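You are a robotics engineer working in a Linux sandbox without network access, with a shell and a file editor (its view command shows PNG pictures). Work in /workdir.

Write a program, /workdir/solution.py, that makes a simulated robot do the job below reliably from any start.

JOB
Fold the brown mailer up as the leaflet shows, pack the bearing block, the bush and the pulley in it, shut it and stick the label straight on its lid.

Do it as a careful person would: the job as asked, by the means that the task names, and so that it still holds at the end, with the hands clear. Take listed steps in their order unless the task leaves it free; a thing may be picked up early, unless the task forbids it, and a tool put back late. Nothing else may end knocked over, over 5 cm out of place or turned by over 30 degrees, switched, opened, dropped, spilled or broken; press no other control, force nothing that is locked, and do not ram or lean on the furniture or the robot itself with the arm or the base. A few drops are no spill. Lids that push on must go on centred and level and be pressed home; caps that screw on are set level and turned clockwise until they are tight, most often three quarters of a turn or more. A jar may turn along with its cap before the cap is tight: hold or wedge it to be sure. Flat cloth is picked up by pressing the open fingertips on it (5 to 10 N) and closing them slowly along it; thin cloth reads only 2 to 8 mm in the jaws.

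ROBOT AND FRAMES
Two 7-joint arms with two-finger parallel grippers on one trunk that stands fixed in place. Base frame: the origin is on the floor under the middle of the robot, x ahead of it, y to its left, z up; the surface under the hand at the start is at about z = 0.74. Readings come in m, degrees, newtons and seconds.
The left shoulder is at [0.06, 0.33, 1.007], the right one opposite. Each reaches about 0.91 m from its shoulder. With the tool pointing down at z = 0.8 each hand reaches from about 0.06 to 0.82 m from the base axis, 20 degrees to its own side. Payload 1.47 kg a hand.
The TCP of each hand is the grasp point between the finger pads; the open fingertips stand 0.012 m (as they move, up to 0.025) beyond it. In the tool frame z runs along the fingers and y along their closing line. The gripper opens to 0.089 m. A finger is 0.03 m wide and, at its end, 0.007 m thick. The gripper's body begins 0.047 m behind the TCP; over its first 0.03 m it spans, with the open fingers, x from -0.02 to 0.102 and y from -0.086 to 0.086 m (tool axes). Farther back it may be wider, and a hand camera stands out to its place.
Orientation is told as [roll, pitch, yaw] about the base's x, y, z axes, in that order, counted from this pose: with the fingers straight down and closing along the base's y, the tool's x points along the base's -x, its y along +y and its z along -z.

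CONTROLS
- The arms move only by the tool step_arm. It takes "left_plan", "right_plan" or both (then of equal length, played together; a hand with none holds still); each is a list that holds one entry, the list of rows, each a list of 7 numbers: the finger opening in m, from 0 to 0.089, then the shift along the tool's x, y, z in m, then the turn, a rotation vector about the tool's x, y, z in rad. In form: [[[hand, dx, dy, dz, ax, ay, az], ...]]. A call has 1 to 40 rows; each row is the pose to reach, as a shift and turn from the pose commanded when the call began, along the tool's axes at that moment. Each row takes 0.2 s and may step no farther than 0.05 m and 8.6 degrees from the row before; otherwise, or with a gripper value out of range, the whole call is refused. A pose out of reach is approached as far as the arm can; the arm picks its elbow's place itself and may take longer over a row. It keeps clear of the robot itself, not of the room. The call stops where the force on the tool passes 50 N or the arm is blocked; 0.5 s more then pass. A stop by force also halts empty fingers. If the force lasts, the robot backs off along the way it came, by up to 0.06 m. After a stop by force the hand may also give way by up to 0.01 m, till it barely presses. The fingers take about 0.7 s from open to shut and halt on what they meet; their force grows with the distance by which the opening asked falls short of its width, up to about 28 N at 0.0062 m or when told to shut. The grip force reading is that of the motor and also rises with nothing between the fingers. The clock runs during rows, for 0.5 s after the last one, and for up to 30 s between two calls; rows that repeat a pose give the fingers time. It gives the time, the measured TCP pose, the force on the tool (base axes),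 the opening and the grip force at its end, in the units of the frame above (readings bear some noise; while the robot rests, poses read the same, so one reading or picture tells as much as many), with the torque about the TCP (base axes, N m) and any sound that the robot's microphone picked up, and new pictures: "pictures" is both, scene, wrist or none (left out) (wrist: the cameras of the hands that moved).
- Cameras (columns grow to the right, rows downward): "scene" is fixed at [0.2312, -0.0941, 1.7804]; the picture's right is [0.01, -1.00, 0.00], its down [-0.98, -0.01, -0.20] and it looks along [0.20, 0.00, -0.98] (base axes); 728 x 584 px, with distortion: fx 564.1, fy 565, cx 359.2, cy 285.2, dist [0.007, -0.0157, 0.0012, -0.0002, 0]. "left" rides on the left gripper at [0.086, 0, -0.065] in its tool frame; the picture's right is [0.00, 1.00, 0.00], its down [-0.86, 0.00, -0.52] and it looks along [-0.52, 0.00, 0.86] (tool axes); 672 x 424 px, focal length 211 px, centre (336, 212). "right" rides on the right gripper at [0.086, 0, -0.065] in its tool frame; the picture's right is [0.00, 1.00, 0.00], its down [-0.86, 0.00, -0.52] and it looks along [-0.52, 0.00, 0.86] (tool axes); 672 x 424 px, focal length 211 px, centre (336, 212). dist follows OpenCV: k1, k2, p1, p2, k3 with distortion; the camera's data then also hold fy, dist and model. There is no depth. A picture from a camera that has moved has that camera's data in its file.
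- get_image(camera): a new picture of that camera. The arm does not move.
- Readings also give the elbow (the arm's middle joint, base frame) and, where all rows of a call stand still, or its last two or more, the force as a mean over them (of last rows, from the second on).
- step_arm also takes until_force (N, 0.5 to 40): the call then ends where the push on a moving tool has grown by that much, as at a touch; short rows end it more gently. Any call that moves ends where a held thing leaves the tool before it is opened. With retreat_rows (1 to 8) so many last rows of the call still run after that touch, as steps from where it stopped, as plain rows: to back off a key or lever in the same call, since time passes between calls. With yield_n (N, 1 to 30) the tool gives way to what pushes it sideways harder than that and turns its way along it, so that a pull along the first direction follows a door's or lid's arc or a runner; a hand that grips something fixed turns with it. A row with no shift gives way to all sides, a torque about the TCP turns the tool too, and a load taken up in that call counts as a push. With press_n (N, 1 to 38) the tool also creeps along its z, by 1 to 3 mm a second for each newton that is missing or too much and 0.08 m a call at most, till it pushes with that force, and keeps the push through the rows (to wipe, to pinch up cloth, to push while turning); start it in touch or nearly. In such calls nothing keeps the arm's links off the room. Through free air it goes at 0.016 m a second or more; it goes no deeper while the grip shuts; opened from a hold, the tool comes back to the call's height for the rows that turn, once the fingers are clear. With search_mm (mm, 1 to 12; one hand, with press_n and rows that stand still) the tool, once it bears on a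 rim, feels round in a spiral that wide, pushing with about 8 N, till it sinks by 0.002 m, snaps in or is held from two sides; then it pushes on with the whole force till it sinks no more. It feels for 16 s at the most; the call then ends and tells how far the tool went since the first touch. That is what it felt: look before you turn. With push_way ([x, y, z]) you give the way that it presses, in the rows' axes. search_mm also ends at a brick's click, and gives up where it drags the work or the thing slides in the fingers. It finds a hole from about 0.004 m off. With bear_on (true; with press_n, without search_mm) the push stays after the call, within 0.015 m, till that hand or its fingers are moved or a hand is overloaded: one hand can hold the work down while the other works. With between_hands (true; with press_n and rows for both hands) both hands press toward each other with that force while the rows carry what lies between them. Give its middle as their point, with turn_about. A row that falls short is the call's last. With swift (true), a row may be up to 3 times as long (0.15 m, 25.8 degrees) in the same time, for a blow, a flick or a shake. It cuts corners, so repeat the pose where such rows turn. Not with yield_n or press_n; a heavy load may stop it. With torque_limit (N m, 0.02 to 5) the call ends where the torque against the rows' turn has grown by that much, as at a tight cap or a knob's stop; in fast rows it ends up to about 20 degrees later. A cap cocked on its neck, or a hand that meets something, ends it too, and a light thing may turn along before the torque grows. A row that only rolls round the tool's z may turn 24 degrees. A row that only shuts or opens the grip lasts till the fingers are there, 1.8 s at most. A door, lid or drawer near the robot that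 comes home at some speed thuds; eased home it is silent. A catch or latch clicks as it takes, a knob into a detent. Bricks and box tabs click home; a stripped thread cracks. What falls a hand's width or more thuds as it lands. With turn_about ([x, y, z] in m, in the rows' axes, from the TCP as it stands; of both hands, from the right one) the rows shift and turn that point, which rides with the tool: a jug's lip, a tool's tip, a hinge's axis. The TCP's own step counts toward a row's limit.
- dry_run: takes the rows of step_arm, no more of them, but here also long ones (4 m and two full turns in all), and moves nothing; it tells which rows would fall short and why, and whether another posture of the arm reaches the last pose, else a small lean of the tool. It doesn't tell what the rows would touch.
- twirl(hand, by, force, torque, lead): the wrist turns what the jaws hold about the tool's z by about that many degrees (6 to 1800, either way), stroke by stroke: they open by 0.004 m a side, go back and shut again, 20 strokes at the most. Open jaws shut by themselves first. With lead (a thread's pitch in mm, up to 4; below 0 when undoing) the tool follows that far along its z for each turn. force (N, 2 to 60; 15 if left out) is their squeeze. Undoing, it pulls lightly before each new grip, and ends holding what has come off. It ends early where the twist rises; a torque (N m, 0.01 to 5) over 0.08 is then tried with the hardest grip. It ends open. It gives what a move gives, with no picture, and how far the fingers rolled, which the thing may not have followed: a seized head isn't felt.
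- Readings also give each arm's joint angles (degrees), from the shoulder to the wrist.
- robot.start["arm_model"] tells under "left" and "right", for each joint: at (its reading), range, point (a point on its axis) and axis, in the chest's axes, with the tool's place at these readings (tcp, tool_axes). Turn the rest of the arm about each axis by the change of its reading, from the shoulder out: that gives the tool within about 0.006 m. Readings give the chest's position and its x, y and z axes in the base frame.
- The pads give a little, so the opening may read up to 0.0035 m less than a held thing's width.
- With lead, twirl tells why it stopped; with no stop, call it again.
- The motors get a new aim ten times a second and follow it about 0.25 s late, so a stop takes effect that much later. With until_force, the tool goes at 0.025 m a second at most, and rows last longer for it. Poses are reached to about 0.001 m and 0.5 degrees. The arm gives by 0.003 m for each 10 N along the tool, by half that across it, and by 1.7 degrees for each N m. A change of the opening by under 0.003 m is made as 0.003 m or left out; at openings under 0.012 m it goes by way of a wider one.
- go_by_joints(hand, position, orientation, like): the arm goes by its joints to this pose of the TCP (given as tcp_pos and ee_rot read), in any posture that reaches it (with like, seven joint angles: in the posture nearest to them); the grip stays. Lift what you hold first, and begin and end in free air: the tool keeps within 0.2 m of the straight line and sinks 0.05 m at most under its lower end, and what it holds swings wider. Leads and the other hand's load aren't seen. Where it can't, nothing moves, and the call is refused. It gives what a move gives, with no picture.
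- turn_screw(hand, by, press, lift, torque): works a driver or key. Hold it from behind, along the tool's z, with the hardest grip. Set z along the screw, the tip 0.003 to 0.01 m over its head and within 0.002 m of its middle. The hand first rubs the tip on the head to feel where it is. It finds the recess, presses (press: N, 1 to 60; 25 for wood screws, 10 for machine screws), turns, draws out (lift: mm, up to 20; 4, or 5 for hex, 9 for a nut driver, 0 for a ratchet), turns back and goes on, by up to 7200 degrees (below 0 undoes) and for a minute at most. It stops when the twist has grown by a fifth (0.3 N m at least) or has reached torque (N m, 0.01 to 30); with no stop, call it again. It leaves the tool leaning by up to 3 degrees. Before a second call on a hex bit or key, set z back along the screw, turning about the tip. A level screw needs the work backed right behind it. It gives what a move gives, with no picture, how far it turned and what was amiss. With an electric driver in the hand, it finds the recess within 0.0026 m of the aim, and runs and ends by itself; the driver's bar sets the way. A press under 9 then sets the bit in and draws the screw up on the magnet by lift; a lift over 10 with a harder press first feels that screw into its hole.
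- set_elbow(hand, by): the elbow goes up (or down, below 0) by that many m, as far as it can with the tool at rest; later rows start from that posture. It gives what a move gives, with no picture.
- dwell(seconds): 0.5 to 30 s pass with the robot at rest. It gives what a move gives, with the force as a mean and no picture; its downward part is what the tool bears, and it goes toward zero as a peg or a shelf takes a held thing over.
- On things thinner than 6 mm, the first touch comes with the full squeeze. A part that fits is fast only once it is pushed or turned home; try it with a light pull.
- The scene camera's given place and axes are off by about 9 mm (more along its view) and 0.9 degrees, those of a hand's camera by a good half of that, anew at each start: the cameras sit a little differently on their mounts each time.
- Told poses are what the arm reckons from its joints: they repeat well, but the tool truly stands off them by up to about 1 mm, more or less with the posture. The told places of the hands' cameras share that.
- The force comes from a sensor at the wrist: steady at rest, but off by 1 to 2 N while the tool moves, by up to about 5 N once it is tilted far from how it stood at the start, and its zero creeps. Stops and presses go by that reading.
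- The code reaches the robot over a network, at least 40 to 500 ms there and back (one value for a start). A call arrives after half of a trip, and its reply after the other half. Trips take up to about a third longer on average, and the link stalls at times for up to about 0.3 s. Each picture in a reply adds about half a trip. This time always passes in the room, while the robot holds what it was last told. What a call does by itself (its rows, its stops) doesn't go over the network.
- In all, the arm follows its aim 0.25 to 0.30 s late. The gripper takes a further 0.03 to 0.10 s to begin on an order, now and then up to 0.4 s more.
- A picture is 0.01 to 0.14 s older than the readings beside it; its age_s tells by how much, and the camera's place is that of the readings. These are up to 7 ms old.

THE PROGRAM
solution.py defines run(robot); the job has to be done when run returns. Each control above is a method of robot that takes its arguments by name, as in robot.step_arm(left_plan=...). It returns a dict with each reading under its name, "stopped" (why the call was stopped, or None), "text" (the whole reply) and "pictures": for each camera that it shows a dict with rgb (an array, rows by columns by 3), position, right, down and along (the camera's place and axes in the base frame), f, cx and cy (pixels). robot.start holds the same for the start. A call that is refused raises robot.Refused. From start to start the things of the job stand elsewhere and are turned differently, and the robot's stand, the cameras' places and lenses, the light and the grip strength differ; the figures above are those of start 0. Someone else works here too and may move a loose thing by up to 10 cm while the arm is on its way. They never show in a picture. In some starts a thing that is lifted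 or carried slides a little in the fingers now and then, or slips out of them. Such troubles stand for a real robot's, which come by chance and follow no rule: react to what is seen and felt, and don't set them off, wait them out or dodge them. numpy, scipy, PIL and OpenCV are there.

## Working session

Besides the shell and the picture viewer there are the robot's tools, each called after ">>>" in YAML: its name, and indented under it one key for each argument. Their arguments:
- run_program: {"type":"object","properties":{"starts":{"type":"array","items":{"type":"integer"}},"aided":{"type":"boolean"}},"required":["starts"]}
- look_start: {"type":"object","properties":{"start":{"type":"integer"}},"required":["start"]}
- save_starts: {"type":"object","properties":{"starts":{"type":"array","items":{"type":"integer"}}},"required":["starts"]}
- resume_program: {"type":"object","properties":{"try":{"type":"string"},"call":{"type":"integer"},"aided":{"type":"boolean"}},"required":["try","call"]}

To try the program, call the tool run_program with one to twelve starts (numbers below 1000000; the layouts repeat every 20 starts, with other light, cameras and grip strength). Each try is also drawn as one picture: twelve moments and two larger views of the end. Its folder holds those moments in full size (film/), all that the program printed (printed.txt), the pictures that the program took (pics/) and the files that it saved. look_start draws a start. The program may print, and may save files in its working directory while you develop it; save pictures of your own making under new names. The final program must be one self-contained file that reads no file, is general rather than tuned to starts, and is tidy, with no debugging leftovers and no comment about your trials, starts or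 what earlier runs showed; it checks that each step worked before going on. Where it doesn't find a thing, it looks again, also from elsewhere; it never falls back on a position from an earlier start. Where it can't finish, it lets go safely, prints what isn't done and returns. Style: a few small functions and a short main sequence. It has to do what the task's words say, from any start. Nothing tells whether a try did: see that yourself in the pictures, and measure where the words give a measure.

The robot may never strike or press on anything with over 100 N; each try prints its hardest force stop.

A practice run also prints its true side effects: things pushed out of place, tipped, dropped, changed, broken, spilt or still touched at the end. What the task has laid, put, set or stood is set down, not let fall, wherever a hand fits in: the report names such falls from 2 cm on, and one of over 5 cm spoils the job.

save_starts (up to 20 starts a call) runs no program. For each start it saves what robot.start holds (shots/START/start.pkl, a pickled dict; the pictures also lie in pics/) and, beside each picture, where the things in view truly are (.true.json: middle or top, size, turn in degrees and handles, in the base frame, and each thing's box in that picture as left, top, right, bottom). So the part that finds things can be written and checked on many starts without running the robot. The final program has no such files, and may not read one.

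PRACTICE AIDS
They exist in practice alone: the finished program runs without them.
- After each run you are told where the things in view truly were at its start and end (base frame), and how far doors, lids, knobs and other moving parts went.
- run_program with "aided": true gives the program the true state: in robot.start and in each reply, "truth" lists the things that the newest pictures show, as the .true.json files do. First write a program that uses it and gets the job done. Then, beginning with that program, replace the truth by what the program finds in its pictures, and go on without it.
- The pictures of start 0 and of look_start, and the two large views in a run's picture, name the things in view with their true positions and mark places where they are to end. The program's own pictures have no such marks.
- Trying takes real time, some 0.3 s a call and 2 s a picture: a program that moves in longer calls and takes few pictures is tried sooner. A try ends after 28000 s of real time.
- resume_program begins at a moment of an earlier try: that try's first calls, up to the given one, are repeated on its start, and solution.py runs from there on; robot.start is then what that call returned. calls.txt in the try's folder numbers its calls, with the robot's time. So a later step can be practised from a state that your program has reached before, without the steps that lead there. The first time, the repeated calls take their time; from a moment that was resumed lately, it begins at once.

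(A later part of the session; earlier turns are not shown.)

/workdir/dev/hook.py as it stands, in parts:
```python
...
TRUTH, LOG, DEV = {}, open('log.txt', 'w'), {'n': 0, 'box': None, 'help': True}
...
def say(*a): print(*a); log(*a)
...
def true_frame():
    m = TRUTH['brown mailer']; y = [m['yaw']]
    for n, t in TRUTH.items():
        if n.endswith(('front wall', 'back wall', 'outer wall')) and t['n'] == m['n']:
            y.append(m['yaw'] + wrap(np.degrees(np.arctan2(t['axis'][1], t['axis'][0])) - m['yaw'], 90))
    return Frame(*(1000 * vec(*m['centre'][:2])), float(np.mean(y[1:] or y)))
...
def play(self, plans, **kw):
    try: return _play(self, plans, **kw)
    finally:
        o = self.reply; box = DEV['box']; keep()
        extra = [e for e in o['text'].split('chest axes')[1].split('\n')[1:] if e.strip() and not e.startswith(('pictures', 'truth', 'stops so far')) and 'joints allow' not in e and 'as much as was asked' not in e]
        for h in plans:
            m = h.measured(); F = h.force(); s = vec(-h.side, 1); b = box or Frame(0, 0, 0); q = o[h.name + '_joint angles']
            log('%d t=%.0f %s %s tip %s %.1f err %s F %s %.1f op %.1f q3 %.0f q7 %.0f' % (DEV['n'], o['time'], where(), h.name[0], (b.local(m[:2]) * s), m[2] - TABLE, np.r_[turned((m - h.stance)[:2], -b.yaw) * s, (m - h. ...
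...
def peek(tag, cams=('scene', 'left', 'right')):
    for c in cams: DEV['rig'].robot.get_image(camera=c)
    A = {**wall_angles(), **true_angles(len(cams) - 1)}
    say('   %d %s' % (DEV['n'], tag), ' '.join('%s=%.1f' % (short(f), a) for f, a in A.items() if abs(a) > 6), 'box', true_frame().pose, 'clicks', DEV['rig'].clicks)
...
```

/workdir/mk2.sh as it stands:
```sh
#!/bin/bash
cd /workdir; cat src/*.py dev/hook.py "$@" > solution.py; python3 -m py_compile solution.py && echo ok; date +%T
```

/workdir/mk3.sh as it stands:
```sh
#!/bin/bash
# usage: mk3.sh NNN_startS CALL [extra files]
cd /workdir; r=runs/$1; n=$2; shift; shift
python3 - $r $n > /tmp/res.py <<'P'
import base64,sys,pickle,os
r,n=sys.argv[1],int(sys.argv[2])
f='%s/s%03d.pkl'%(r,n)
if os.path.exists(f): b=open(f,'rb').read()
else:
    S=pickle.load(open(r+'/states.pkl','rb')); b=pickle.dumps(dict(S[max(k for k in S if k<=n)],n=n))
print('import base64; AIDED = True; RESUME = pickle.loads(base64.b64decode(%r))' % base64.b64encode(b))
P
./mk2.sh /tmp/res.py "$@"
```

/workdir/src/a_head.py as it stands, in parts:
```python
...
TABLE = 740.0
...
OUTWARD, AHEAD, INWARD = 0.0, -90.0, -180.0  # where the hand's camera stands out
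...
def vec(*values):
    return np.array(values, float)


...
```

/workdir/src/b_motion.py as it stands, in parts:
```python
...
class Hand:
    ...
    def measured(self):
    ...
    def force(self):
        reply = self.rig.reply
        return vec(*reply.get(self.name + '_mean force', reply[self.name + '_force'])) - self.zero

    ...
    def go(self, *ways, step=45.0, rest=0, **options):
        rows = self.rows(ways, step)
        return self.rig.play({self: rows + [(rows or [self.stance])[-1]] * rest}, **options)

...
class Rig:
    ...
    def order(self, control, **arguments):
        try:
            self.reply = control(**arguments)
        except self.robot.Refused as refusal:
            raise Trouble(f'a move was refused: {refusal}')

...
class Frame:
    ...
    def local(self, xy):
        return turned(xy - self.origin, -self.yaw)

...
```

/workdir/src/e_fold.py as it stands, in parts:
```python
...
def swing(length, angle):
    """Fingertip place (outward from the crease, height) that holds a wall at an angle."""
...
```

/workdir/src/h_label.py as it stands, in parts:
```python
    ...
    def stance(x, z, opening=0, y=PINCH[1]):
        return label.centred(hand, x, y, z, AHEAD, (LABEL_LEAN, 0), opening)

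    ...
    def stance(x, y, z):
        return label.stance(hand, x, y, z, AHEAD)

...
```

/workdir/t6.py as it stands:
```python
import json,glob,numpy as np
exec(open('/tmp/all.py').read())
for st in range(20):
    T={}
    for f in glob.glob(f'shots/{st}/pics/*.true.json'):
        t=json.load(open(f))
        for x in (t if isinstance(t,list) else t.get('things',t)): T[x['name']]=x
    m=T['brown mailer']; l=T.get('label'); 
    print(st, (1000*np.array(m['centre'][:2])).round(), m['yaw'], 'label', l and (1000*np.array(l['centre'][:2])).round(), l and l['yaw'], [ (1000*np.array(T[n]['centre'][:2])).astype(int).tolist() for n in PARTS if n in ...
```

View /workdir/runs/115_start23/film.png

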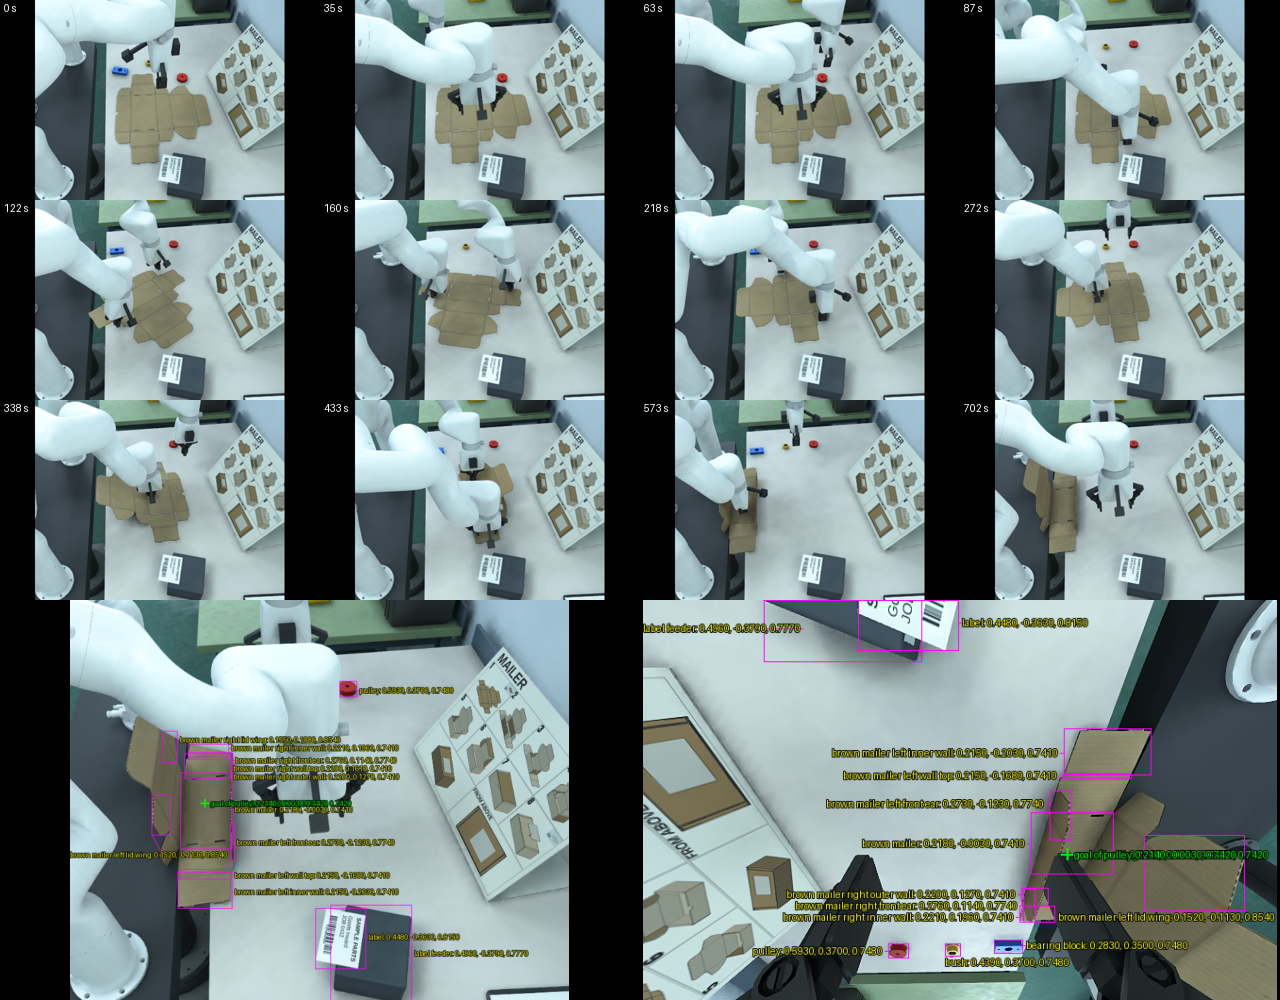

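```bash
cd /workdir; ls runs/115_start23/film runs/115_start23/pics | head -60; cat mont.py; sed -n '185,200p' runs/115_start23/calls.txt | cut -c1-200; grep -h "bacwall\|beR\|beL" runs/115_start2[4-7]/log.txt runs/115_start30/log.txt | grep "inspect<stand " | cut -c1-170
```

```text
runs/115_start23/film:
00_0s.png
01_35s.png
02_63s.png
03_87s.png
04_122s.png
05_160s.png
06_218s.png
07_272s.png
08_338s.png
09_433s.png
10_573s.png
11_702s.png

runs/115_start23/pics:
000_left.json
000_left.png
000_right.json
000_right.png
000_scene.json
000_scene.png
003_left.json
003_left.png
004_right.json
004_right.png
006_left.json
006_left.png
007_right.json
007_right.png
010_left.json
010_left.png
024_left.json
024_left.png
039_left.json
039_left.png
054_left.json
054_left.png
055_right.json
055_right.png
064_left.json
064_left.png
065_right.json
065_right.png
068_left.json
068_left.png
069_right.json
069_right.png
076_left.json
076_left.png
077_right.json
077_right.png
080_left.json
080_left.png
081_right.json
081_right.png
088_left.json
088_left.png
089_right.json
089_right.png
091_left.json
import sys,glob
from PIL import Image
# usage: mont.py cols scale files...
cols=int(sys.argv[1]); sc=float(sys.argv[2]); ims=[]
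for f in sys.argv[3:]:
    box=None
    if ':' in f: f,b=f.split(':'); box=tuple(map(int,b.split(',')))
    for ff in sorted(glob.glob(f)):
        im=Image.open(ff).convert('RGB')
        if box: im=im.crop(box)
        ims.append(im.resize((int(im.width*sc),int(im.height*sc)),Image.LANCZOS))
w=max(i.width for i in ims); h=max(i.height for i in ims)
W=Image.new('RGB',(w*cols,h*((len(ims)+cols-1)//cols)))
for i,im in enumerate(ims): W.paste(im,((i%cols)*w,(i//cols)*h))
W.save('/workdir/pics/a.png'); print(W.size,len(ims))
185 506.5 s dwell
186 512.1 s step_arm
187 514.0 s step_arm
188 515.4 s step_arm
189 517.3 s step_arm
190 517.8 s get_image
191 518.6 s get_image
192 524.1 s step_arm
193 525.6 s step_arm
194 528.8 s step_arm
195 531.4 s step_arm
196 533.1 s step_arm
197 533.6 s get_image
198 541.8 s step_arm
199 545.2 s step_arm
200 550.5 s step_arm
121 t=298 LOOK inspect<stand [0.75, 0.79]  at [479.   81.   88.9] tilt 0 err [-0.4 -0.5  0.3] fw=31/30 bw=84/84 beR=0/-8 beL=0/-8
133 t=347 LOOK inspect<stand [0.76, 0.64]  at [476.  81.  90.] tilt 0 err [-0.5 -0.5 -0.3] fw=84/81 bw=83/87 beR=0/-8 beL=0/-8
137 t=305 LOOK inspect<stand [0.79, 0.74]  at [477.  -17.   92.9] tilt 0 err [ 0.2 -0.2  0.1] fw=29/29 bw=83/84 beR=0/-5 beL=0/-5
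149 t=352 LOOK inspect<stand [0.77, 0.77]  at [475.  -17.   93.4] tilt 0 err [0.4 0.5 0.1] fw=84/85 bw=83/84 beR=0/-5
71 t=167 LOOK inspect<stand [0.76, 0.74]  at [467. 118.  90.] tilt 0 err [-0.  -0.4 -0.1] fw=31/31 bw=83/86 beR=0/-7 beL=0/-7
83 t=212 LOOK inspect<stand [0.78, 0.7]  at [464. 117.  90.] tilt 0 err [ 1.  -0.5  0.4] fw=84/83 bw=82/84 beR=0/-7 beL=0/-7
117 t=254 LOOK inspect<stand [0.77, 0.77]  at [478.   -2.   87.1] tilt 0 err [0.4 0.7 0.1] fw=29/29 bw=86/83 beR=0/-9 beL=0/-9
130 t=302 LOOK inspect<stand [0.77, 0.72]  at [474.  -2.  88.] tilt 0 err [ 0.8 -0.2 -0.2] fw=84/83 bw=84/87 beR=0/-9 beL=0/-9
```

```bash
cd /workdir; cat > dev/x16.py <<'E'
def experiment(rig, box, parts, label, edge):
    h = rig.right
    rows = h.rows([box.stance(h, 35, -6, z, AHEAD, (8, 0), 20) for z in (110, 14)])
    say(len(rows))
    for i in range(0, len(rows), 2):
        rig.play({h: rows[i:i + 2]})
        rig.robot.get_image(camera='left')
        say(i, box.local(h.stance[:2]), h.stance[2:] - vec(TABLE,0,0,0,0), h.force(), true_frame().pose)
E
./mk3.sh 115_start23 191 dev/x16.py
```

```text
ok
16:55:58
```

>>> resume_program:
  try: "115_start23"
  call: 191
  aided: true

```text
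start 23: the program ran to its end; ended at 535 s after 13 calls; force stops 2, the hardest at 50 N; side effects: ship box flap is still touched; picture: runs/116_start23/film.png
truly, at the start (base frame, m): brown mailer middle [0.386, -0.068, 0.741], turned -94.0 degrees; bearing block middle [0.295, 0.192, 0.748], turned 160.0 degrees; brown mailer inside top [0.39, -0.068, 0.743], turned -94.0 degrees; bush middle [0.443, 0.233, 0.748], turned -167.0 degrees; pulley middle [0.587, 0.106, 0.748], turned 22.0 degrees; label middle [0.448, -0.363, 0.815], turned -109.0 degrees; brown mailer right back ear middle [0.462, -0.192, 0.741], turned to 0.0 degrees (shut 90.0, open 0.0); brown mailer back wall middle [0.471, -0.073, 0.741], turned to -0.0 degrees (shut 90.0, open 0.0); brown mailer right outer wall middle [0.377, -0.198, 0.741], turned to -0.0 degrees (shut 90.0, open 0.0); brown mailer right wall top middle [0.375, -0.232, 0.741], turned to 0.0 degrees (shut 90.0, open 0.0); brown mailer right lid wing middle [0.548, -0.189, 0.741], turned to 0.0 degrees (shut 90.0, open 0.0); brown mailer lid middle [0.555, -0.079, 0.741], turned to -0.0 degrees (shut 90.0, open 0.0); brown mailer right inner wall middle [0.373, -0.266, 0.741], turned to 0.0 degrees (shut 90.0, open 0.0); brown mailer right front ear middle [0.294, -0.181, 0.741], turned to -0.0 degrees (shut 90.0, open 0.0); brown mailer left inner wall middle [0.399, 0.131, 0.741], turned to 0.0 degrees (shut 90.0, open 0.0); brown mailer front wall middle [0.301, -0.062, 0.741], turned to 0.0 degrees (shut 90.0, open 0.0)
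truly, at the end (base frame, m): brown mailer middle [0.446, 0.012, 0.742], turned 95.0 degrees; bearing block middle [0.283, 0.35, 0.748], turned 180.0 degrees; brown mailer inside top [0.442, 0.012, 0.743], turned 95.0 degrees; bush middle [0.439, 0.37, 0.748], turned -166.0 degrees; pulley middle [0.593, 0.37, 0.748], turned 22.0 degrees; label middle [0.448, -0.363, 0.815], turned -109.0 degrees; brown mailer lid middle [0.408, 0.009, 0.856], turned to -0.6 degrees (shut 90.0, open 0.0); brown mailer tuck flap middle [0.419, 0.01, 0.935], turned to -0.3 degrees (shut 90.0, open 0.0); brown mailer left lid wing middle [0.418, -0.101, 0.856], turned to 0.1 degrees (shut 90.0, open 0.0); brown mailer front wall middle [0.503, 0.017, 0.773], turned to 83.9 degrees (shut 90.0, open 0.0); brown mailer right lid wing middle [0.399, 0.118, 0.856], turned to 1.4 degrees (shut 90.0, open 0.0); brown mailer back wall middle [0.397, 0.008, 0.773], turned to 98.3 degrees (shut 90.0, open 0.0); brown mailer left front ear middle [0.513, -0.102, 0.771], turned to -1.0 degrees (shut 90.0, open 0.0); brown mailer left back ear middle [0.395, -0.109, 0.773], turned to -28.4 degrees (shut 90.0, open 0.0); brown mailer left outer wall middle [0.457, -0.118, 0.742], turned to 0.3 degrees (shut 90.0, open 0.0); brown mailer right front ear middle [0.493, 0.135, 0.771], turned to -1.0 degrees (shut 90.0, open 0.0)
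truly, parts that move: brown mailer right back ear turns from 90 (shut) to 0 (open) degrees: 0 at the start, -52.5 to 0.7 on the way, -28.5 at the end; brown mailer back wall turns from 90 (shut) to 0 (open) degrees: -0 at the start, -0 to 154.3 on the way, 98.3 at the end; brown mailer right outer wall turns from 90 (shut) to 0 (open) degrees: -0 at the start, -0 to 3 on the way, 0.8 at the end; brown mailer right wall top turns from 90 (shut) to 0 (open) degrees: 0 at the start, 0 to 0.3 on the way, -0 at the end; brown mailer right lid wing turns from 90 (shut) to 0 (open) degrees: 0 at the start, -1.3 to 1.5 on the way, 1.4 at the end; brown mailer lid turns from 90 (shut) to 0 (open) degrees: -0 at the start, -0.6 to 2.1 on the way, -0.6 at the end; brown mailer right inner wall turns from 90 (shut) to 0 (open) degrees: 0 at the start, -0.1 to 0 on the way, -0.1 at the end; brown mailer right front ear turns from 90 (shut) to 0 (open) degrees: -0 at the start, -1 to 0.1 on the way, -1 at the end
15
0 [-173.1   -6.6] [ 160.4 -254.3    0.1   -1.3   77.5] [ 0.1  0.  -0.4] [448.    6.   94.6]
2 [-145.5   -6.5] [ 150.8 -238.5    0.2   -2.7   66. ] [ 0.   0.3 -0.1] [448.    6.   94.6]
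4 [-117.8   -6.4] [ 141.2 -222.8    0.3   -4.    54.5] [ 0.  -0.1 -0.1] [448.    6.   94.6]
6 [-90.2  -6.2] [ 131.6 -207.1    0.4   -5.3   43. ] [0.1 0.3 0.1] [448.    6.   94.6]
8 [-62.6  -6.1] [ 122.  -191.3    0.5   -6.6   31.5] [ 0.4  0.  -0.3] [448.    6.   94.6]
10 [-35.  -6.] [ 112.4 -175.6    0.6   -8.    20. ] [ 0.8 -2.9  9.8] [446.   11.   95.1]
    try: return _play(self, plans, **kw)
                ~~~~~^^^^^^^^^^^^^^^^^^^
  File "solution.py", line 237, in play
    raise Trouble('the arm was stopped: ' + stopped)
<run_path>.Trouble: the arm was stopped: stopped in row 2 (right hand): the force on the tool passed its limit at 50 N (the readings are from after the stop); the commanded pose is now the measured one

steps  end@204
label [-373.7   31.6] yaw -24 [0.815, 0.816]
```

```bash
cd /workdir; ls runs/116_start23/pics | tail -14 | grep png; python3 mont.py 2 0.8 runs/116_start23/pics/*_left.png | tail -1; f=$(ls runs/116_start23/pics/*_left.png | tail -4); python3 mont.py 2 0.9 $f
```

```text
233_right.png
235_left.png
237_left.png
239_left.png
241_left.png
243_left.png
245_left.png
(1074, 1017) 6
(1208, 762) 4
```

View /workdir/pics/a.png

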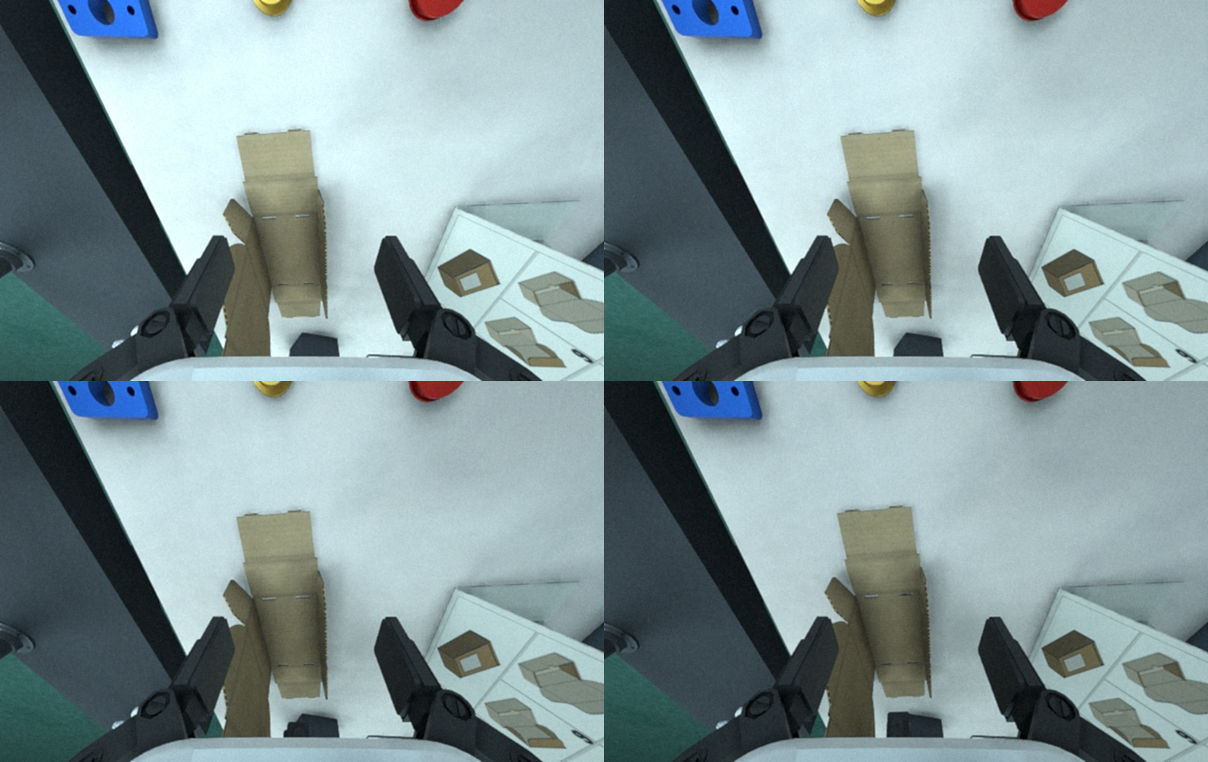

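```bash
cd /workdir; for s in 23 24 25 26 27 30; do echo $s; sed -n '/===== stand the back wall/,/===== stand the front/p' runs/115_start$s/log.txt | grep "sweep\|LOOK" | cut -c1-220; done; cat runs/115_start24/printed.txt
```

```text
23
156 t=371 LOOK confirm<hold [0.68]  at [461.   10.   91.1] tilt 0 err [ 0.1 -0.4  0. ] fw=32/33 bw=25/24
158 t=382 sweep<stand l tip [54.5 19.7] 32.7 err [-0.5  0.8  5. ] F [4.7 7.3] 14.5 op 0.0 q3 17 q7 110 
160 t=408 sweep<stand l tip [220.4  89. ] 169.3 err [ 0.4 -1.  -0.7] F [0.4 0.5] 0.3 op 0.0 q3 12 q7 103 
165 t=414 LOOK inspect<stand [0.68, 0.75]  at [462.   10.   91.1] tilt 0 err [-0.4 -0.2 -0.3] fw=31/32 bw=66/-99
170 t=424 LOOK confirm<hold [0.68]  at [462.   10.   91.1] tilt 0 err [-0.1 -0.1 -0.3] fw=31/33 bw=66/66 beR=0/-11
171 t=433 sweep<stand l tip [55.5 19.3] 37.5 err [0.5 0.4 9.8] F [6.  8.2] 22.4 op 0.0 q3 17 q7 110 
173 t=459 sweep<stand l tip [220.2  90.6] 170.2 err [0.2 0.6 0.2] F [ 0.1 -0. ] -0.1 op 0.0 q3 13 q7 103 
178 t=465 LOOK inspect<stand [0.67, 0.76]  at [450.   6.  94.] tilt 0 err [-0.5 -0.4 -0.1] fw=32/31 bw=94/92 beR=0/-28
24
114 t=230 LOOK confirm<hold [0.67]  at [469.  165.   90.6] tilt 0 err [-0.4 -0.2  0.2] fw=31/32 bw=23/25
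115 t=236 sweep<stand l tip [110.6 235.4] 34.7 err [0. 0. 0.] F [-0.  -0.2] 0.1 op 0.0 q3 -85 q7 138 
122 t=247 LOOK inspect<stand [0.64, 0.68]  at [468.  164.   90.6] tilt 0 err [ 0.3 -1.4  0.1] fw=32/32 bw=24/25
126 t=254 LOOK confirm<hold [0.67]  at [468.  164.   90.6] tilt 0 err [ 0.4 -1.2  0.1] fw=32/31 bw=24/25
127 t=261 sweep<stand l tip [110.4 236.1] 31.2 err [0. 0. 0.] F [-0.1  0.2] -0.1 op 0.0 q3 -90 q7 139 
134 t=271 LOOK inspect<stand [0.69, 0.73]  at [468.  164.   90.6] tilt 0 err [ 0.2 -1.1  0. ] fw=31/32 bw=24/24
138 t=278 LOOK confirm<hold [0.7]  at [468.  164.   90.6] tilt 0 err [ 0.4 -1.   0. ] fw=32/32 bw=24/25
139 t=285 sweep<stand l tip [109.9 236.2] 32.0 err [0. 0. 0.] F [ 0.1 -0.4] 0.3 op 0.0 q3 -90 q7 139 
146 t=295 LOOK inspect<stand [0.63, 0.72]  at [468.  164.   90.6] tilt 0 err [-0.4 -1.  -0.1] fw=31/33 bw=24/24
150 t=303 LOOK confirm<hold [0.66]  at [468.  164.   90.6] tilt 0 err [-0.5 -1.   0. ] fw=31/32 bw=23/25
151 t=310 sweep<stand l tip [110.2 236. ] 31.6 err [0. 0. 0.] F [ 0.3 -0.2] 0.3 op 0.0 q3 -90 q7 139 
158 t=321 LOOK inspect<stand [0.68, 0.73]  at [468.  163.   90.6] tilt 0 err [ 0.1 -0.7 -0.2] fw=32/33 bw=24/24
162 t=328 LOOK confirm<hold [0.69]  at [468.  163.   90.6] tilt 0 err [-0.1 -0.6 -0.2] fw=32/31 bw=23/24
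163 t=336 sweep<stand l tip [110.6 235.7] 33.1 err [0. 0. 0.] F [ 0.1 -0.1] -0.2 op 0.0 q3 -89 q7 139 
170 t=346 LOOK inspect<stand [0.67, 0.69]  at [467.  163.   90.6] tilt 0 err [-0.1 -1.4 -0.2] fw=32/32 bw=24/25
25
112 t=252 LOOK confirm<hold [0.64]  at [477.   82.   89.4] tilt 0 err [-0.7 -1.1  0.3] fw=32/31 bw=24/25
113 t=263 sweep<stand l tip [55.2 21.2] 33.1 err [0.2 2.2 5.4] F [3.2 7.5] 16.9 op 0.0 q3 -118 q7 122 
115 t=289 sweep<stand l tip [219.7  90.2] 169.8 err [-0.3  0.2 -0.2] F [0.2 0.2] 0.3 op 0.0 q3 -48 q7 121 
121 t=298 LOOK inspect<stand [0.75, 0.79]  at [479.   81.   88.9] tilt 0 err [-0.4 -0.5  0.3] fw=31/30 bw=84/84 beR=0/-8 beL=0/-8
26
128 t=265 LOOK confirm<hold [0.66]  at [475.  -16.   93.4] tilt 0 err [-0.9  0.2  0.1] fw=29/29 bw=24/25
130 t=275 sweep<stand l tip [54.1 19.3] 33.1 err [-0.9  0.3  5.4] F [3.  5.2] 11.9 op 0.0 q3 -24 q7 102 
132 t=300 sweep<stand l tip [220.4  91. ] 170.1 err [0.4 1.  0.1] F [-0.2  0. ] 0.0 op 0.0 q3 -24 q7 126 
137 t=305 LOOK inspect<stand [0.79, 0.74]  at [477.  -17.   92.9] tilt 0 err [ 0.2 -0.2  0.1] fw=29/29 bw=83/84 beR=0/-5 beL=0/-5
27
61 t=124 LOOK confirm<hold [0.79]  at [466.  118.   90.6] tilt 0 err [ 0.6  0.2 -0.1] fw=31/31 bw=24/24
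63 t=135 sweep<stand l tip [54.1 20.8] 33.0 err [-0.9  1.9  5.3] F [2. 6.] 12.1 op 0.0 q3 -88 q7 158 
65 t=160 sweep<stand l tip [220.5  90. ] 169.4 err [ 0.5  0.  -0.6] F [-0.1  0.3] -0.2 op 0.0 q3 -58 q7 144 
71 t=167 LOOK inspect<stand [0.76, 0.74]  at [467. 118.  90.] tilt 0 err [-0.  -0.4 -0.1] fw=31/31 bw=83/86 beR=0/-7 beL=0/-7
30
109 t=215 LOOK confirm<hold [0.65]  at [476.   -1.   87.7] tilt 0 err [0.2 0.5 0.1] fw=29/31 bw=25/25
110 t=224 sweep<stand l tip [55.2 19.6] 33.8 err [0.2 0.7 6.1] F [3.4 8.4] 16.2 op 0.0 q3 -11 q7 98 
112 t=250 sweep<stand l tip [221.6  89. ] 169.9 err [ 1.6 -1.  -0.1] F [-0.1 -0.1] 0.1 op 0.0 q3 -13 q7 110 
117 t=254 LOOK inspect<stand [0.77, 0.77]  at [478.   -2.   87.1] tilt 0 err [0.4 0.7 0.1] fw=29/29 bw=86/83 beR=0/-9 beL=0/-9
survey err [ 0.1 -0.3] 0.2 [0.79, 0.85, 0.77, 0.66, 0.84, 0.8] [ 4.  -2.3  4.7 -0.3 -0.3 -0.2] [ 2.3  4.7  1.9  0.3 -0.1 -0.1]
stand back: a pose is out of reach
stand the back wall: a pose is out of reach
stand the back wall: a pose is out of reach
stand the back wall: a pose is out of reach
stand the back wall: a pose is out of reach
stand the back wall: a pose is out of reach
Gave up: could not stand the back wall. Not done: fold the mailer, pack the parts, shut the lid, stick the label on.
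steps intplac@39 thecrea@79 bacwall@110 end@174
label [-394.9  -88.1] yaw 16 [0.815, 0.816]
```

```bash
cd /workdir; cat > dev/x16.py <<'E'
def experiment(rig, box, parts, label, edge):
    hand, way = rig.left, 1
    touch = lambda angle: [np.interp(angle, (108, 135), ends) for ends in ((110, 55), (158, 63))]
    def stance(angle, out=0.0, up=0.0):
        x, length = touch(angle)
        reach, z = swing(length, angle)
        return box.stance(hand, x, way * (54 + reach + out), z + up, OUTWARD, (12, 0))
    def arc(first, last):
        return [stance(angle) for angle in np.linspace(first, last, int(abs(last - first) / 9) + 2)]
    peek('end', ['scene', 'right'])
    hand.rig.order(hand.rig.robot.dwell, seconds=20)
    peek('dwell', ['scene', 'right'])
    rows = hand.rows([*arc(144, 72), stance(72, 15), stance(72, 15, 40), box.stance(hand, 220, way * 90, 170, OUTWARD)], 35)
    for i in range(0, len(rows), 3):
        rig.play({hand: rows[i:i + 3]})
        peek('row %d %s %s' % (i, box.local(hand.stance[:2]), hand.force()), ['scene', 'right'])
E
./mk3.sh 115_start23 158 dev/x16.py
```

```text
ok
17:07:11
```

>>> resume_program:
  try: "115_start23"
  call: 158
  aided: true

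```text
start 23: the program ran to its end; ended at 426 s after 23 calls; force stops 1, the hardest at 50 N; side effects: ship box left inner is still touched; picture: runs/117_start23/film.png
truly, at the start (base frame, m): brown mailer middle [0.386, -0.068, 0.741], turned -94.0 degrees; bearing block middle [0.295, 0.192, 0.748], turned 160.0 degrees; brown mailer inside top [0.39, -0.068, 0.743], turned -94.0 degrees; bush middle [0.443, 0.233, 0.748], turned -167.0 degrees; pulley middle [0.587, 0.106, 0.748], turned 22.0 degrees; label middle [0.448, -0.363, 0.815], turned -109.0 degrees; brown mailer right back ear middle [0.462, -0.192, 0.741], turned to 0.0 degrees (shut 90.0, open 0.0); brown mailer back wall middle [0.471, -0.073, 0.741], turned to -0.0 degrees (shut 90.0, open 0.0); brown mailer right outer wall middle [0.377, -0.198, 0.741], turned to -0.0 degrees (shut 90.0, open 0.0); brown mailer right wall top middle [0.375, -0.232, 0.741], turned to 0.0 degrees (shut 90.0, open 0.0); brown mailer right lid wing middle [0.548, -0.189, 0.741], turned to 0.0 degrees (shut 90.0, open 0.0); brown mailer lid middle [0.555, -0.079, 0.741], turned to -0.0 degrees (shut 90.0, open 0.0); brown mailer right inner wall middle [0.373, -0.266, 0.741], turned to 0.0 degrees (shut 90.0, open 0.0); brown mailer right front ear middle [0.294, -0.181, 0.741], turned to -0.0 degrees (shut 90.0, open 0.0); brown mailer left inner wall middle [0.399, 0.131, 0.741], turned to 0.0 degrees (shut 90.0, open 0.0); brown mailer front wall middle [0.301, -0.062, 0.741], turned to 0.0 degrees (shut 90.0, open 0.0)
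truly, at the end (base frame, m): brown mailer middle [0.462, 0.01, 0.741], turned 91.0 degrees; bearing block middle [0.283, 0.35, 0.748], turned 180.0 degrees; brown mailer inside top [0.458, 0.01, 0.743], turned 91.0 degrees; bush middle [0.439, 0.37, 0.748], turned -166.0 degrees; pulley middle [0.593, 0.37, 0.748], turned 22.0 degrees; label middle [0.448, -0.363, 0.815], turned -109.0 degrees; brown mailer left inner wall middle [0.465, -0.189, 0.741], turned to 0.6 degrees (shut 90.0, open 0.0); brown mailer left wall top middle [0.465, -0.155, 0.741], turned to -0.5 degrees (shut 90.0, open 0.0); brown mailer left outer wall middle [0.464, -0.12, 0.741], turned to -0.0 degrees (shut 90.0, open 0.0); brown mailer left back ear middle [0.394, -0.109, 0.767], turned to -11.1 degrees (shut 90.0, open 0.0); brown mailer left front ear middle [0.543, -0.107, 0.758], turned to 0.2 degrees (shut 90.0, open 0.0); brown mailer right lid wing middle [0.359, 0.119, 0.847], turned to -1.4 degrees (shut 90.0, open 0.0); brown mailer left lid wing middle [0.363, -0.102, 0.847], turned to 0.1 degrees (shut 90.0, open 0.0); brown mailer right back ear middle [0.39, 0.127, 0.767], turned to -11.1 degrees (shut 90.0, open 0.0); brown mailer back wall middle [0.395, 0.009, 0.77], turned to 66.3 degrees (shut 90.0, open 0.0); label feeder middle [0.496, -0.379, 0.777], turned -109.0 degrees
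truly, parts that move: brown mailer right back ear turns from 90 (shut) to 0 (open) degrees: 0 at the start, -24.4 to 0.7 on the way, -11.1 at the end; brown mailer back wall turns from 90 (shut) to 0 (open) degrees: -0 at the start, -0 to 146.5 on the way, 66.3 at the end; brown mailer right outer wall turns from 90 (shut) to 0 (open) degrees: -0 at the start, -0 to 3 on the way, 0 at the end; brown mailer right wall top turns from 90 (shut) to 0 (open) degrees: 0 at the start, 0 to 0.3 on the way, 0.2 at the end; brown mailer right lid wing turns from 90 (shut) to 0 (open) degrees: 0 at the start, -1.4 to 1.4 on the way, -1.4 at the end; brown mailer lid turns from 90 (shut) to 0 (open) degrees: -0 at the start, -0.2 to 1.5 on the way, -0.1 at the end; brown mailer right inner wall turns from 90 (shut) to 0 (open) degrees: 0 at the start, 0 to 0 on the way, -0 at the end; brown mailer right front ear turns from 90 (shut) to 0 (open) degrees: -0 at the start, -0 to 0.1 on the way, 0 at the end
   160 end bw=144.8 beR=-17.8 beL=-17.8 box [462.   10.   91.1] clicks 0
   163 dwell bw=146.5 beR=-24.4 beL=-24.4 box [462.   10.   91.1] clicks 0
   166 row 0 [69.3 17.5] [-1.8  0.2 -0.3] bw=126.7 beR=-11.1 beL=-11.1 box [462.   10.   91.1] clicks 0
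   169 row 3 [101.9  16.1] [-0.8  0.3 -0. ] fw=33.6 bw=112.5 beR=-11.1 beL=-11.1 box [462.   10.   91.1] clicks 0
   172 row 6 [110.  74.] [-0.6  0.5  1.2] fw=33.6 bw=85.8 beR=-11.1 beL=-11.1 box [462.   10.   91.1] clicks 0
   175 row 9 [110.  132.3] [-0.3  0.3 -0. ] fw=33.6 bw=66.9 beR=-11.1 beL=-11.1 box [462.   10.   91.1] clicks 0
   178 row 12 [137.5 121.7] [-0.3  0.6 -0.2] fw=33.6 bw=66.9 beR=-11.1 beL=-11.1 box [462.   10.   91.1] clicks 0
   181 row 15 [220.  90.] [-0.2  0.6  0.3] fw=33.6 bw=66.3 beR=-11.1 beL=-11.1 box [462.   10.   91.1] clicks 0
steps  end@181
label [-372.6   21.5] yaw -20 [0.815, 0.816]
```

```bash
cd /workdir; for f in runs/*/log.txt; do l=$(sed -n '/===== stand the back wall/,/===== fold the ears/p' $f | grep "LOOK inspect" | grep -o "fw=[0-9/-]* bw=[0-9/-]*" | tr '\n' ';'); [ -n "$l" ] && echo "$(basename $(dirname $f)) $l"; done | sort -n | tail -50
```

```text
072_start16 fw=70/-99 bw=68/-99;
079_start0 fw=70/-99 bw=65/-99;
079_start1 fw=71/-99 bw=67/-99;
095_start22 fw=70/-99 bw=66/-99;
095_start23 fw=71/-99 bw=68/-99;
095_start25 fw=71/-99 bw=68/-99;
095_start27 fw=70/-99 bw=67/-99;
095_start28 fw=71/-99 bw=66/-99;
095_start29 fw=70/-99 bw=66/-99;
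097_start27 fw=31/31 bw=75/75;fw=31/31 bw=81/80;fw=79/81 bw=80/79;fw=84/84 bw=79/78;
099_start27 fw=31/31 bw=84/87;fw=84/85 bw=83/85;
115_start23 fw=31/32 bw=66/-99;fw=32/31 bw=94/92;fw=85/84 bw=93/91;
115_start24 fw=32/32 bw=24/25;fw=31/32 bw=24/24;fw=31/33 bw=24/24;fw=32/33 bw=24/24;fw=32/32 bw=24/25;
115_start25 fw=31/30 bw=84/84;fw=84/81 bw=83/87;
115_start26 fw=29/29 bw=83/84;fw=84/85 bw=83/84;
115_start27 fw=31/31 bw=83/86;fw=84/83 bw=82/84;
115_start30 fw=29/29 bw=86/83;fw=84/83 bw=84/87;
```

```bash
cd /workdir; cat > dev/x16.py <<'E'
def experiment(rig, box, parts, label, edge):
    hand, way, start = rig.left, 1, 56
    touch = lambda angle: [np.interp(angle, (108, 135), ends) for ends in ((110, 55), (158, 63))]
    def stance(angle, out=0.0, up=0.0):
        x, length = touch(angle)
        reach, z = swing(length, angle)
        return box.stance(hand, x, way * (54 + reach + out), z + up, OUTWARD, (12, 0))
    def arc(first, last):
        return [stance(angle) for angle in np.linspace(first, last, int(abs(last - first) / 9) + 2)]
    def pk(tag): peek('%s %s z %.1f F %s tilt' % (tag, box.local(hand.measured()[:2]), hand.measured()[2] - TABLE, hand.force()), ['scene', 'right']); say(TRUTH['brown mailer']['tilt'])
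    hand.go(box.stance(hand, 210, way * (54 + swing(touch(start)[1], start)[0]), 150, OUTWARD),
            stance(start, 15, 70), stance(start, 15, 12), (stance(start, 8), 10), *arc(start, 108), step=30); pk(108)
    for a in (117, 126, 135):
        hand.go(stance(a), step=30); pk(a)
    hand.go((stance(153), 5)); pk(153)
    for _ in range(2):
        hand.rig.order(hand.rig.robot.dwell, seconds=10); pk('dwell')
    hand.go(*arc(144, 72), stance(72, 15), stance(72, 15, 40), box.stance(hand, 220, way * 90, 170, OUTWARD), step=35); pk('end')
E
./mk3.sh 115_start23 170 dev/x16.py
```

```text
ok
17:19:31
```

>>> resume_program:
  try: "115_start23"
  call: 170
  aided: true

```text
start 23: the program ran to its end; ended at 477 s after 24 calls; force stops 0; side effects: ship box left inner is still touched; picture: runs/118_start23/film.png
truly, at the start (base frame, m): brown mailer middle [0.386, -0.068, 0.741], turned -94.0 degrees; bearing block middle [0.295, 0.192, 0.748], turned 160.0 degrees; brown mailer inside top [0.39, -0.068, 0.743], turned -94.0 degrees; bush middle [0.443, 0.233, 0.748], turned -167.0 degrees; pulley middle [0.587, 0.106, 0.748], turned 22.0 degrees; label middle [0.448, -0.363, 0.815], turned -109.0 degrees; brown mailer right back ear middle [0.462, -0.192, 0.741], turned to 0.0 degrees (shut 90.0, open 0.0); brown mailer back wall middle [0.471, -0.073, 0.741], turned to -0.0 degrees (shut 90.0, open 0.0); brown mailer right outer wall middle [0.377, -0.198, 0.741], turned to -0.0 degrees (shut 90.0, open 0.0); brown mailer right wall top middle [0.375, -0.232, 0.741], turned to 0.0 degrees (shut 90.0, open 0.0); brown mailer right lid wing middle [0.548, -0.189, 0.741], turned to 0.0 degrees (shut 90.0, open 0.0); brown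 mailer lid middle [0.555, -0.079, 0.741], turned to -0.0 degrees (shut 90.0, open 0.0); brown mailer right inner wall middle [0.373, -0.266, 0.741], turned to 0.0 degrees (shut 90.0, open 0.0); brown mailer right front ear middle [0.294, -0.181, 0.741], turned to -0.0 degrees (shut 90.0, open 0.0); brown mailer left inner wall middle [0.399, 0.131, 0.741], turned to 0.0 degrees (shut 90.0, open 0.0); brown mailer front wall middle [0.301, -0.062, 0.741], turned to 0.0 degrees (shut 90.0, open 0.0)
truly, at the end (base frame, m): brown mailer middle [0.453, 0.006, 0.742], turned 93.0 degrees; bearing block middle [0.283, 0.35, 0.748], turned 180.0 degrees; brown mailer inside top [0.449, 0.006, 0.743], turned 93.0 degrees; bush middle [0.439, 0.37, 0.748], turned -166.0 degrees; pulley middle [0.593, 0.37, 0.748], turned 22.0 degrees; label middle [0.448, -0.363, 0.815], turned -109.0 degrees; brown mailer left inner wall middle [0.464, -0.193, 0.741], turned to 0.6 degrees (shut 90.0, open 0.0); brown mailer left wall top middle [0.462, -0.159, 0.741], turned to -0.5 degrees (shut 90.0, open 0.0); brown mailer left outer wall middle [0.46, -0.124, 0.742], turned to -0.1 degrees (shut 90.0, open 0.0); brown mailer left back ear middle [0.397, -0.114, 0.772], turned to -24.2 degrees (shut 90.0, open 0.0); brown mailer left front ear middle [0.539, -0.108, 0.758], turned to 0.2 degrees (shut 90.0, open 0.0); brown mailer left lid wing middle [0.409, -0.107, 0.857], turned to 0.1 degrees (shut 90.0, open 0.0); brown mailer right lid wing middle [0.398, 0.113, 0.857], turned to 1.5 degrees (shut 90.0, open 0.0); brown mailer back wall middle [0.4, 0.003, 0.773], turned to 91.7 degrees (shut 90.0, open 0.0); brown mailer right back ear middle [0.384, 0.119, 0.772], turned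 to -24.2 degrees (shut 90.0, open 0.0); label feeder middle [0.496, -0.379, 0.777], turned -109.0 degrees
truly, parts that move: brown mailer right back ear turns from 90 (shut) to 0 (open) degrees: 0 at the start, -45.6 to 0 on the way, -24.2 at the end; brown mailer back wall turns from 90 (shut) to 0 (open) degrees: -0 at the start, -0 to 152.4 on the way, 91.7 at the end; brown mailer right outer wall turns from 90 (shut) to 0 (open) degrees: -0 at the start, -0 to 0.6 on the way, 0.6 at the end; brown mailer right wall top turns from 90 (shut) to 0 (open) degrees: 0 at the start, 0 to 0.2 on the way, 0.2 at the end; brown mailer right lid wing turns from 90 (shut) to 0 (open) degrees: 0 at the start, -1.3 to 1.9 on the way, 1.5 at the end; brown mailer lid turns from 90 (shut) to 0 (open) degrees: -0 at the start, -0 to 3.7 on the way, 1.6 at the end; brown mailer right inner wall turns from 90 (shut) to 0 (open) degrees: 0 at the start, 0 to 0 on the way, -0 at the end; brown mailer right front ear turns from 90 (shut) to 0 (open) degrees: -0 at the start, -0 to -0 on the way, 0 at the end
   173 108 [110.4  22.8] z 142.1 F [-0.1 -0.3  0. ] tilt fw=33.7 bw=104.7 beR=-11.1 beL=-11.1 box [462.   10.   91.1] clicks 0
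0
   176 117 [91.9 13.6] z 105.9 F [-0.3 -0.1  0. ] tilt fw=33.6 bw=121.7 beR=-11.1 beL=-11.1 box [449.    6.   94.6] clicks 0
0
   179 126 [73.7 16.5] z 70.4 F [-0.5  0.3  1.1] tilt fw=33.6 bw=132.7 beR=-11.1 beL=-11.1 box [449.    6.   94.6] clicks 0
0
   182 135 [55.8 27.4] z 43.6 F [0.2 2.7 6.4] tilt bw=142.5 beR=-15.9 beL=-15.9 box [449.    6.   94.6] clicks 0
0
   185 153 [54.3 19.6] z 36.1 F [-6.6  3.2 17.1] tilt bw=149.3 beR=-29.8 beL=-29.8 box [453.    6.   93.4] clicks 0
0
   188 dwell [54.7 17.8] z 32.3 F [-0.8  1.4  9.6] tilt bw=152.2 beR=-44.7 beL=-44.7 box [453.    6.   93.4] clicks 0
0
   191 dwell [54.6 18. ] z 31.9 F [-0.   0.9  7.8] tilt bw=152.4 beR=-45.6 beL=-45.6 box [453.    6.   93.4] clicks 0
0
   194 end [220.9  91.6] z 170.4 F [ 0.1  0.7 -0.1] tilt fw=33.3 bw=91.7 beR=-24.2 beL=-24.2 box [453.    6.   93.4] clicks 0
0
steps  end@194
label [-368.    27.1] yaw -22 [0.815, 0.816]
```

```bash
cd /workdir; grep -n -B7 -A7 "reach" runs/115_start24/log.txt | cut -c1-250 | head -40; sed -n '/===== start the creases/,/===== stand the back/p' runs/115_start24/log.txt | cut -c1-150 | awk '{print $1,$3,$4,$(NF-3),$(NF-2),$(NF-1),$NF}' | tr '\n' ';'; python3 t6.py | head -30
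```

```text
===== the creases start the creases 79;80 hold<start_creases r q3 -18 q7 138;81 hold<start_creases r q3 -17 q7 137;82 bear<hold r q3 -16 q7 136;83 bear<hold r q3 -17 q7 137;84 LOOK confirm<hold 0.7 -0.5 -0. ];85 pry<start_creases l q3 30 q7 103;86 lever<pry l q3 27 q7 118;87 lever<pry l q3 26 q7 119;88 bear<lever l q3 26 q7 119;89 bear<lever l q3 26 q7 119;90 lever<pry l q3 34 q7 105;91 lever<pry l q3 34 q7 106;92 pry<start_creases l q3 23 q7 85;93 back_off<start_creases r q3 -22 q7 142;94 hold<start_creases r q3 -17 q7 131;95 hold<start_creases r q3 -17 q7 130;96 bear<hold r q3 -16 q7 129;97 bear<hold r q3 -16 q7 129;98 LOOK confirm<hold [-0. -1.4 0.1] bw=22/24;99 pry<start_creases l q3 30 q7 103;100 lever<pry l q3 26 q7 118;101 lever<pry l q3 26 q7 119;102 bear<lever l q3 26 q7 120;103 bear<lever l q3 26 q7 120;104 lever<pry l q3 30 q7 116;105 lever<pry l q3 32 q7 116;106 pry<start_creases l q3 27 q7 85;107 back_off<stand_back r q3 -20 q7 133;108 stand_back<inspect l q3 27 q7 85;108 stand_back<inspect r q3 -30 q7 118;110 LOOK inspect<stand_walls -0.4 0.2] fw=31/32 bw=24/24;===== the back the back wall 110;0 [572. -72.] 42.0 label [ 547. -437.] -103.0 [[329, 185], [418, 240], [518, 296]]
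1 [484. -53.] 29.0 label [ 542. -422.] -76.0 [[358, 299], [582, 371], [556, 282]]
2 [572.   9.] 157.0 label [ 603. -288.] -111.0 [[687, 416], [480, 245], [708, 242]]
3 [386. -68.] -94.0 label [ 448. -363.] -109.0 [[295, 192], [443, 233], [587, 106]]
4 [404. 135.] -104.0 label [ 559. -231.] -73.0 [[618, 259], [514, 471], [353, 366]]
5 [485. -12.] -73.0 label [ 573. -361.] -52.0 [[387, 309], [554, 287], [643, 234]]
6 [453.  35.] -140.0 label [ 443. -448.] -106.0 [[381, 260], [471, 285], [623, 231]]
7 [413. 143.] -58.0 label [ 407. -296.] -68.0 [[470, 550], [340, 579], [451, 467]]
8 [ 448. -140.] -103.0 label [ 522. -477.] -80.0 [[615, 338], [685, 202], [569, 95]]
9 [481. -18.] 7.0 label [ 310. -226.] -118.0 [[335, 265], [349, 419], [576, 288]]
10 [510. -21.] -50.0 label [ 432. -435.] -96.0 [[502, 297], [575, 398], [629, 259]]
11 [422.   1.] -145.0 label [ 469. -401.] -66.0 [[544, 201], [281, 262], [616, 336]]
12 [482. -31.] -120.0 label [ 448. -394.] -55.0 [[622, 339], [578, 216], [433, 304]]
13 [539.   3.] 87.0 label [ 331. -193.] -116.0 [[393, 309], [334, 391], [440, 409]]
14 [552.  94.] -175.0 label [ 389. -309.] -108.0 [[454, 525], [461, 366], [339, 305]]
15 [573. 140.] -176.0 label [ 417. -259.] -124.0 [[442, 297], [389, 485], [536, 415]]
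16 [513.  27.] 136.0 label [ 416. -360.] -90.0 [[321, 324], [435, 433], [582, 345]]
17 [473.  22.] -86.0 label [ 515. -321.] -123.0 [[496, 302], [608, 188], [346, 290]]
18 [490. -35.] -7.0 label [ 507. -349.] -120.0 [[387, 312], [370, 204], [563, 298]]
19 [647. -42.] 120.0 label [ 595. -381.] -84.0 [[566, 269], [539, 378], [692, 225]]
```

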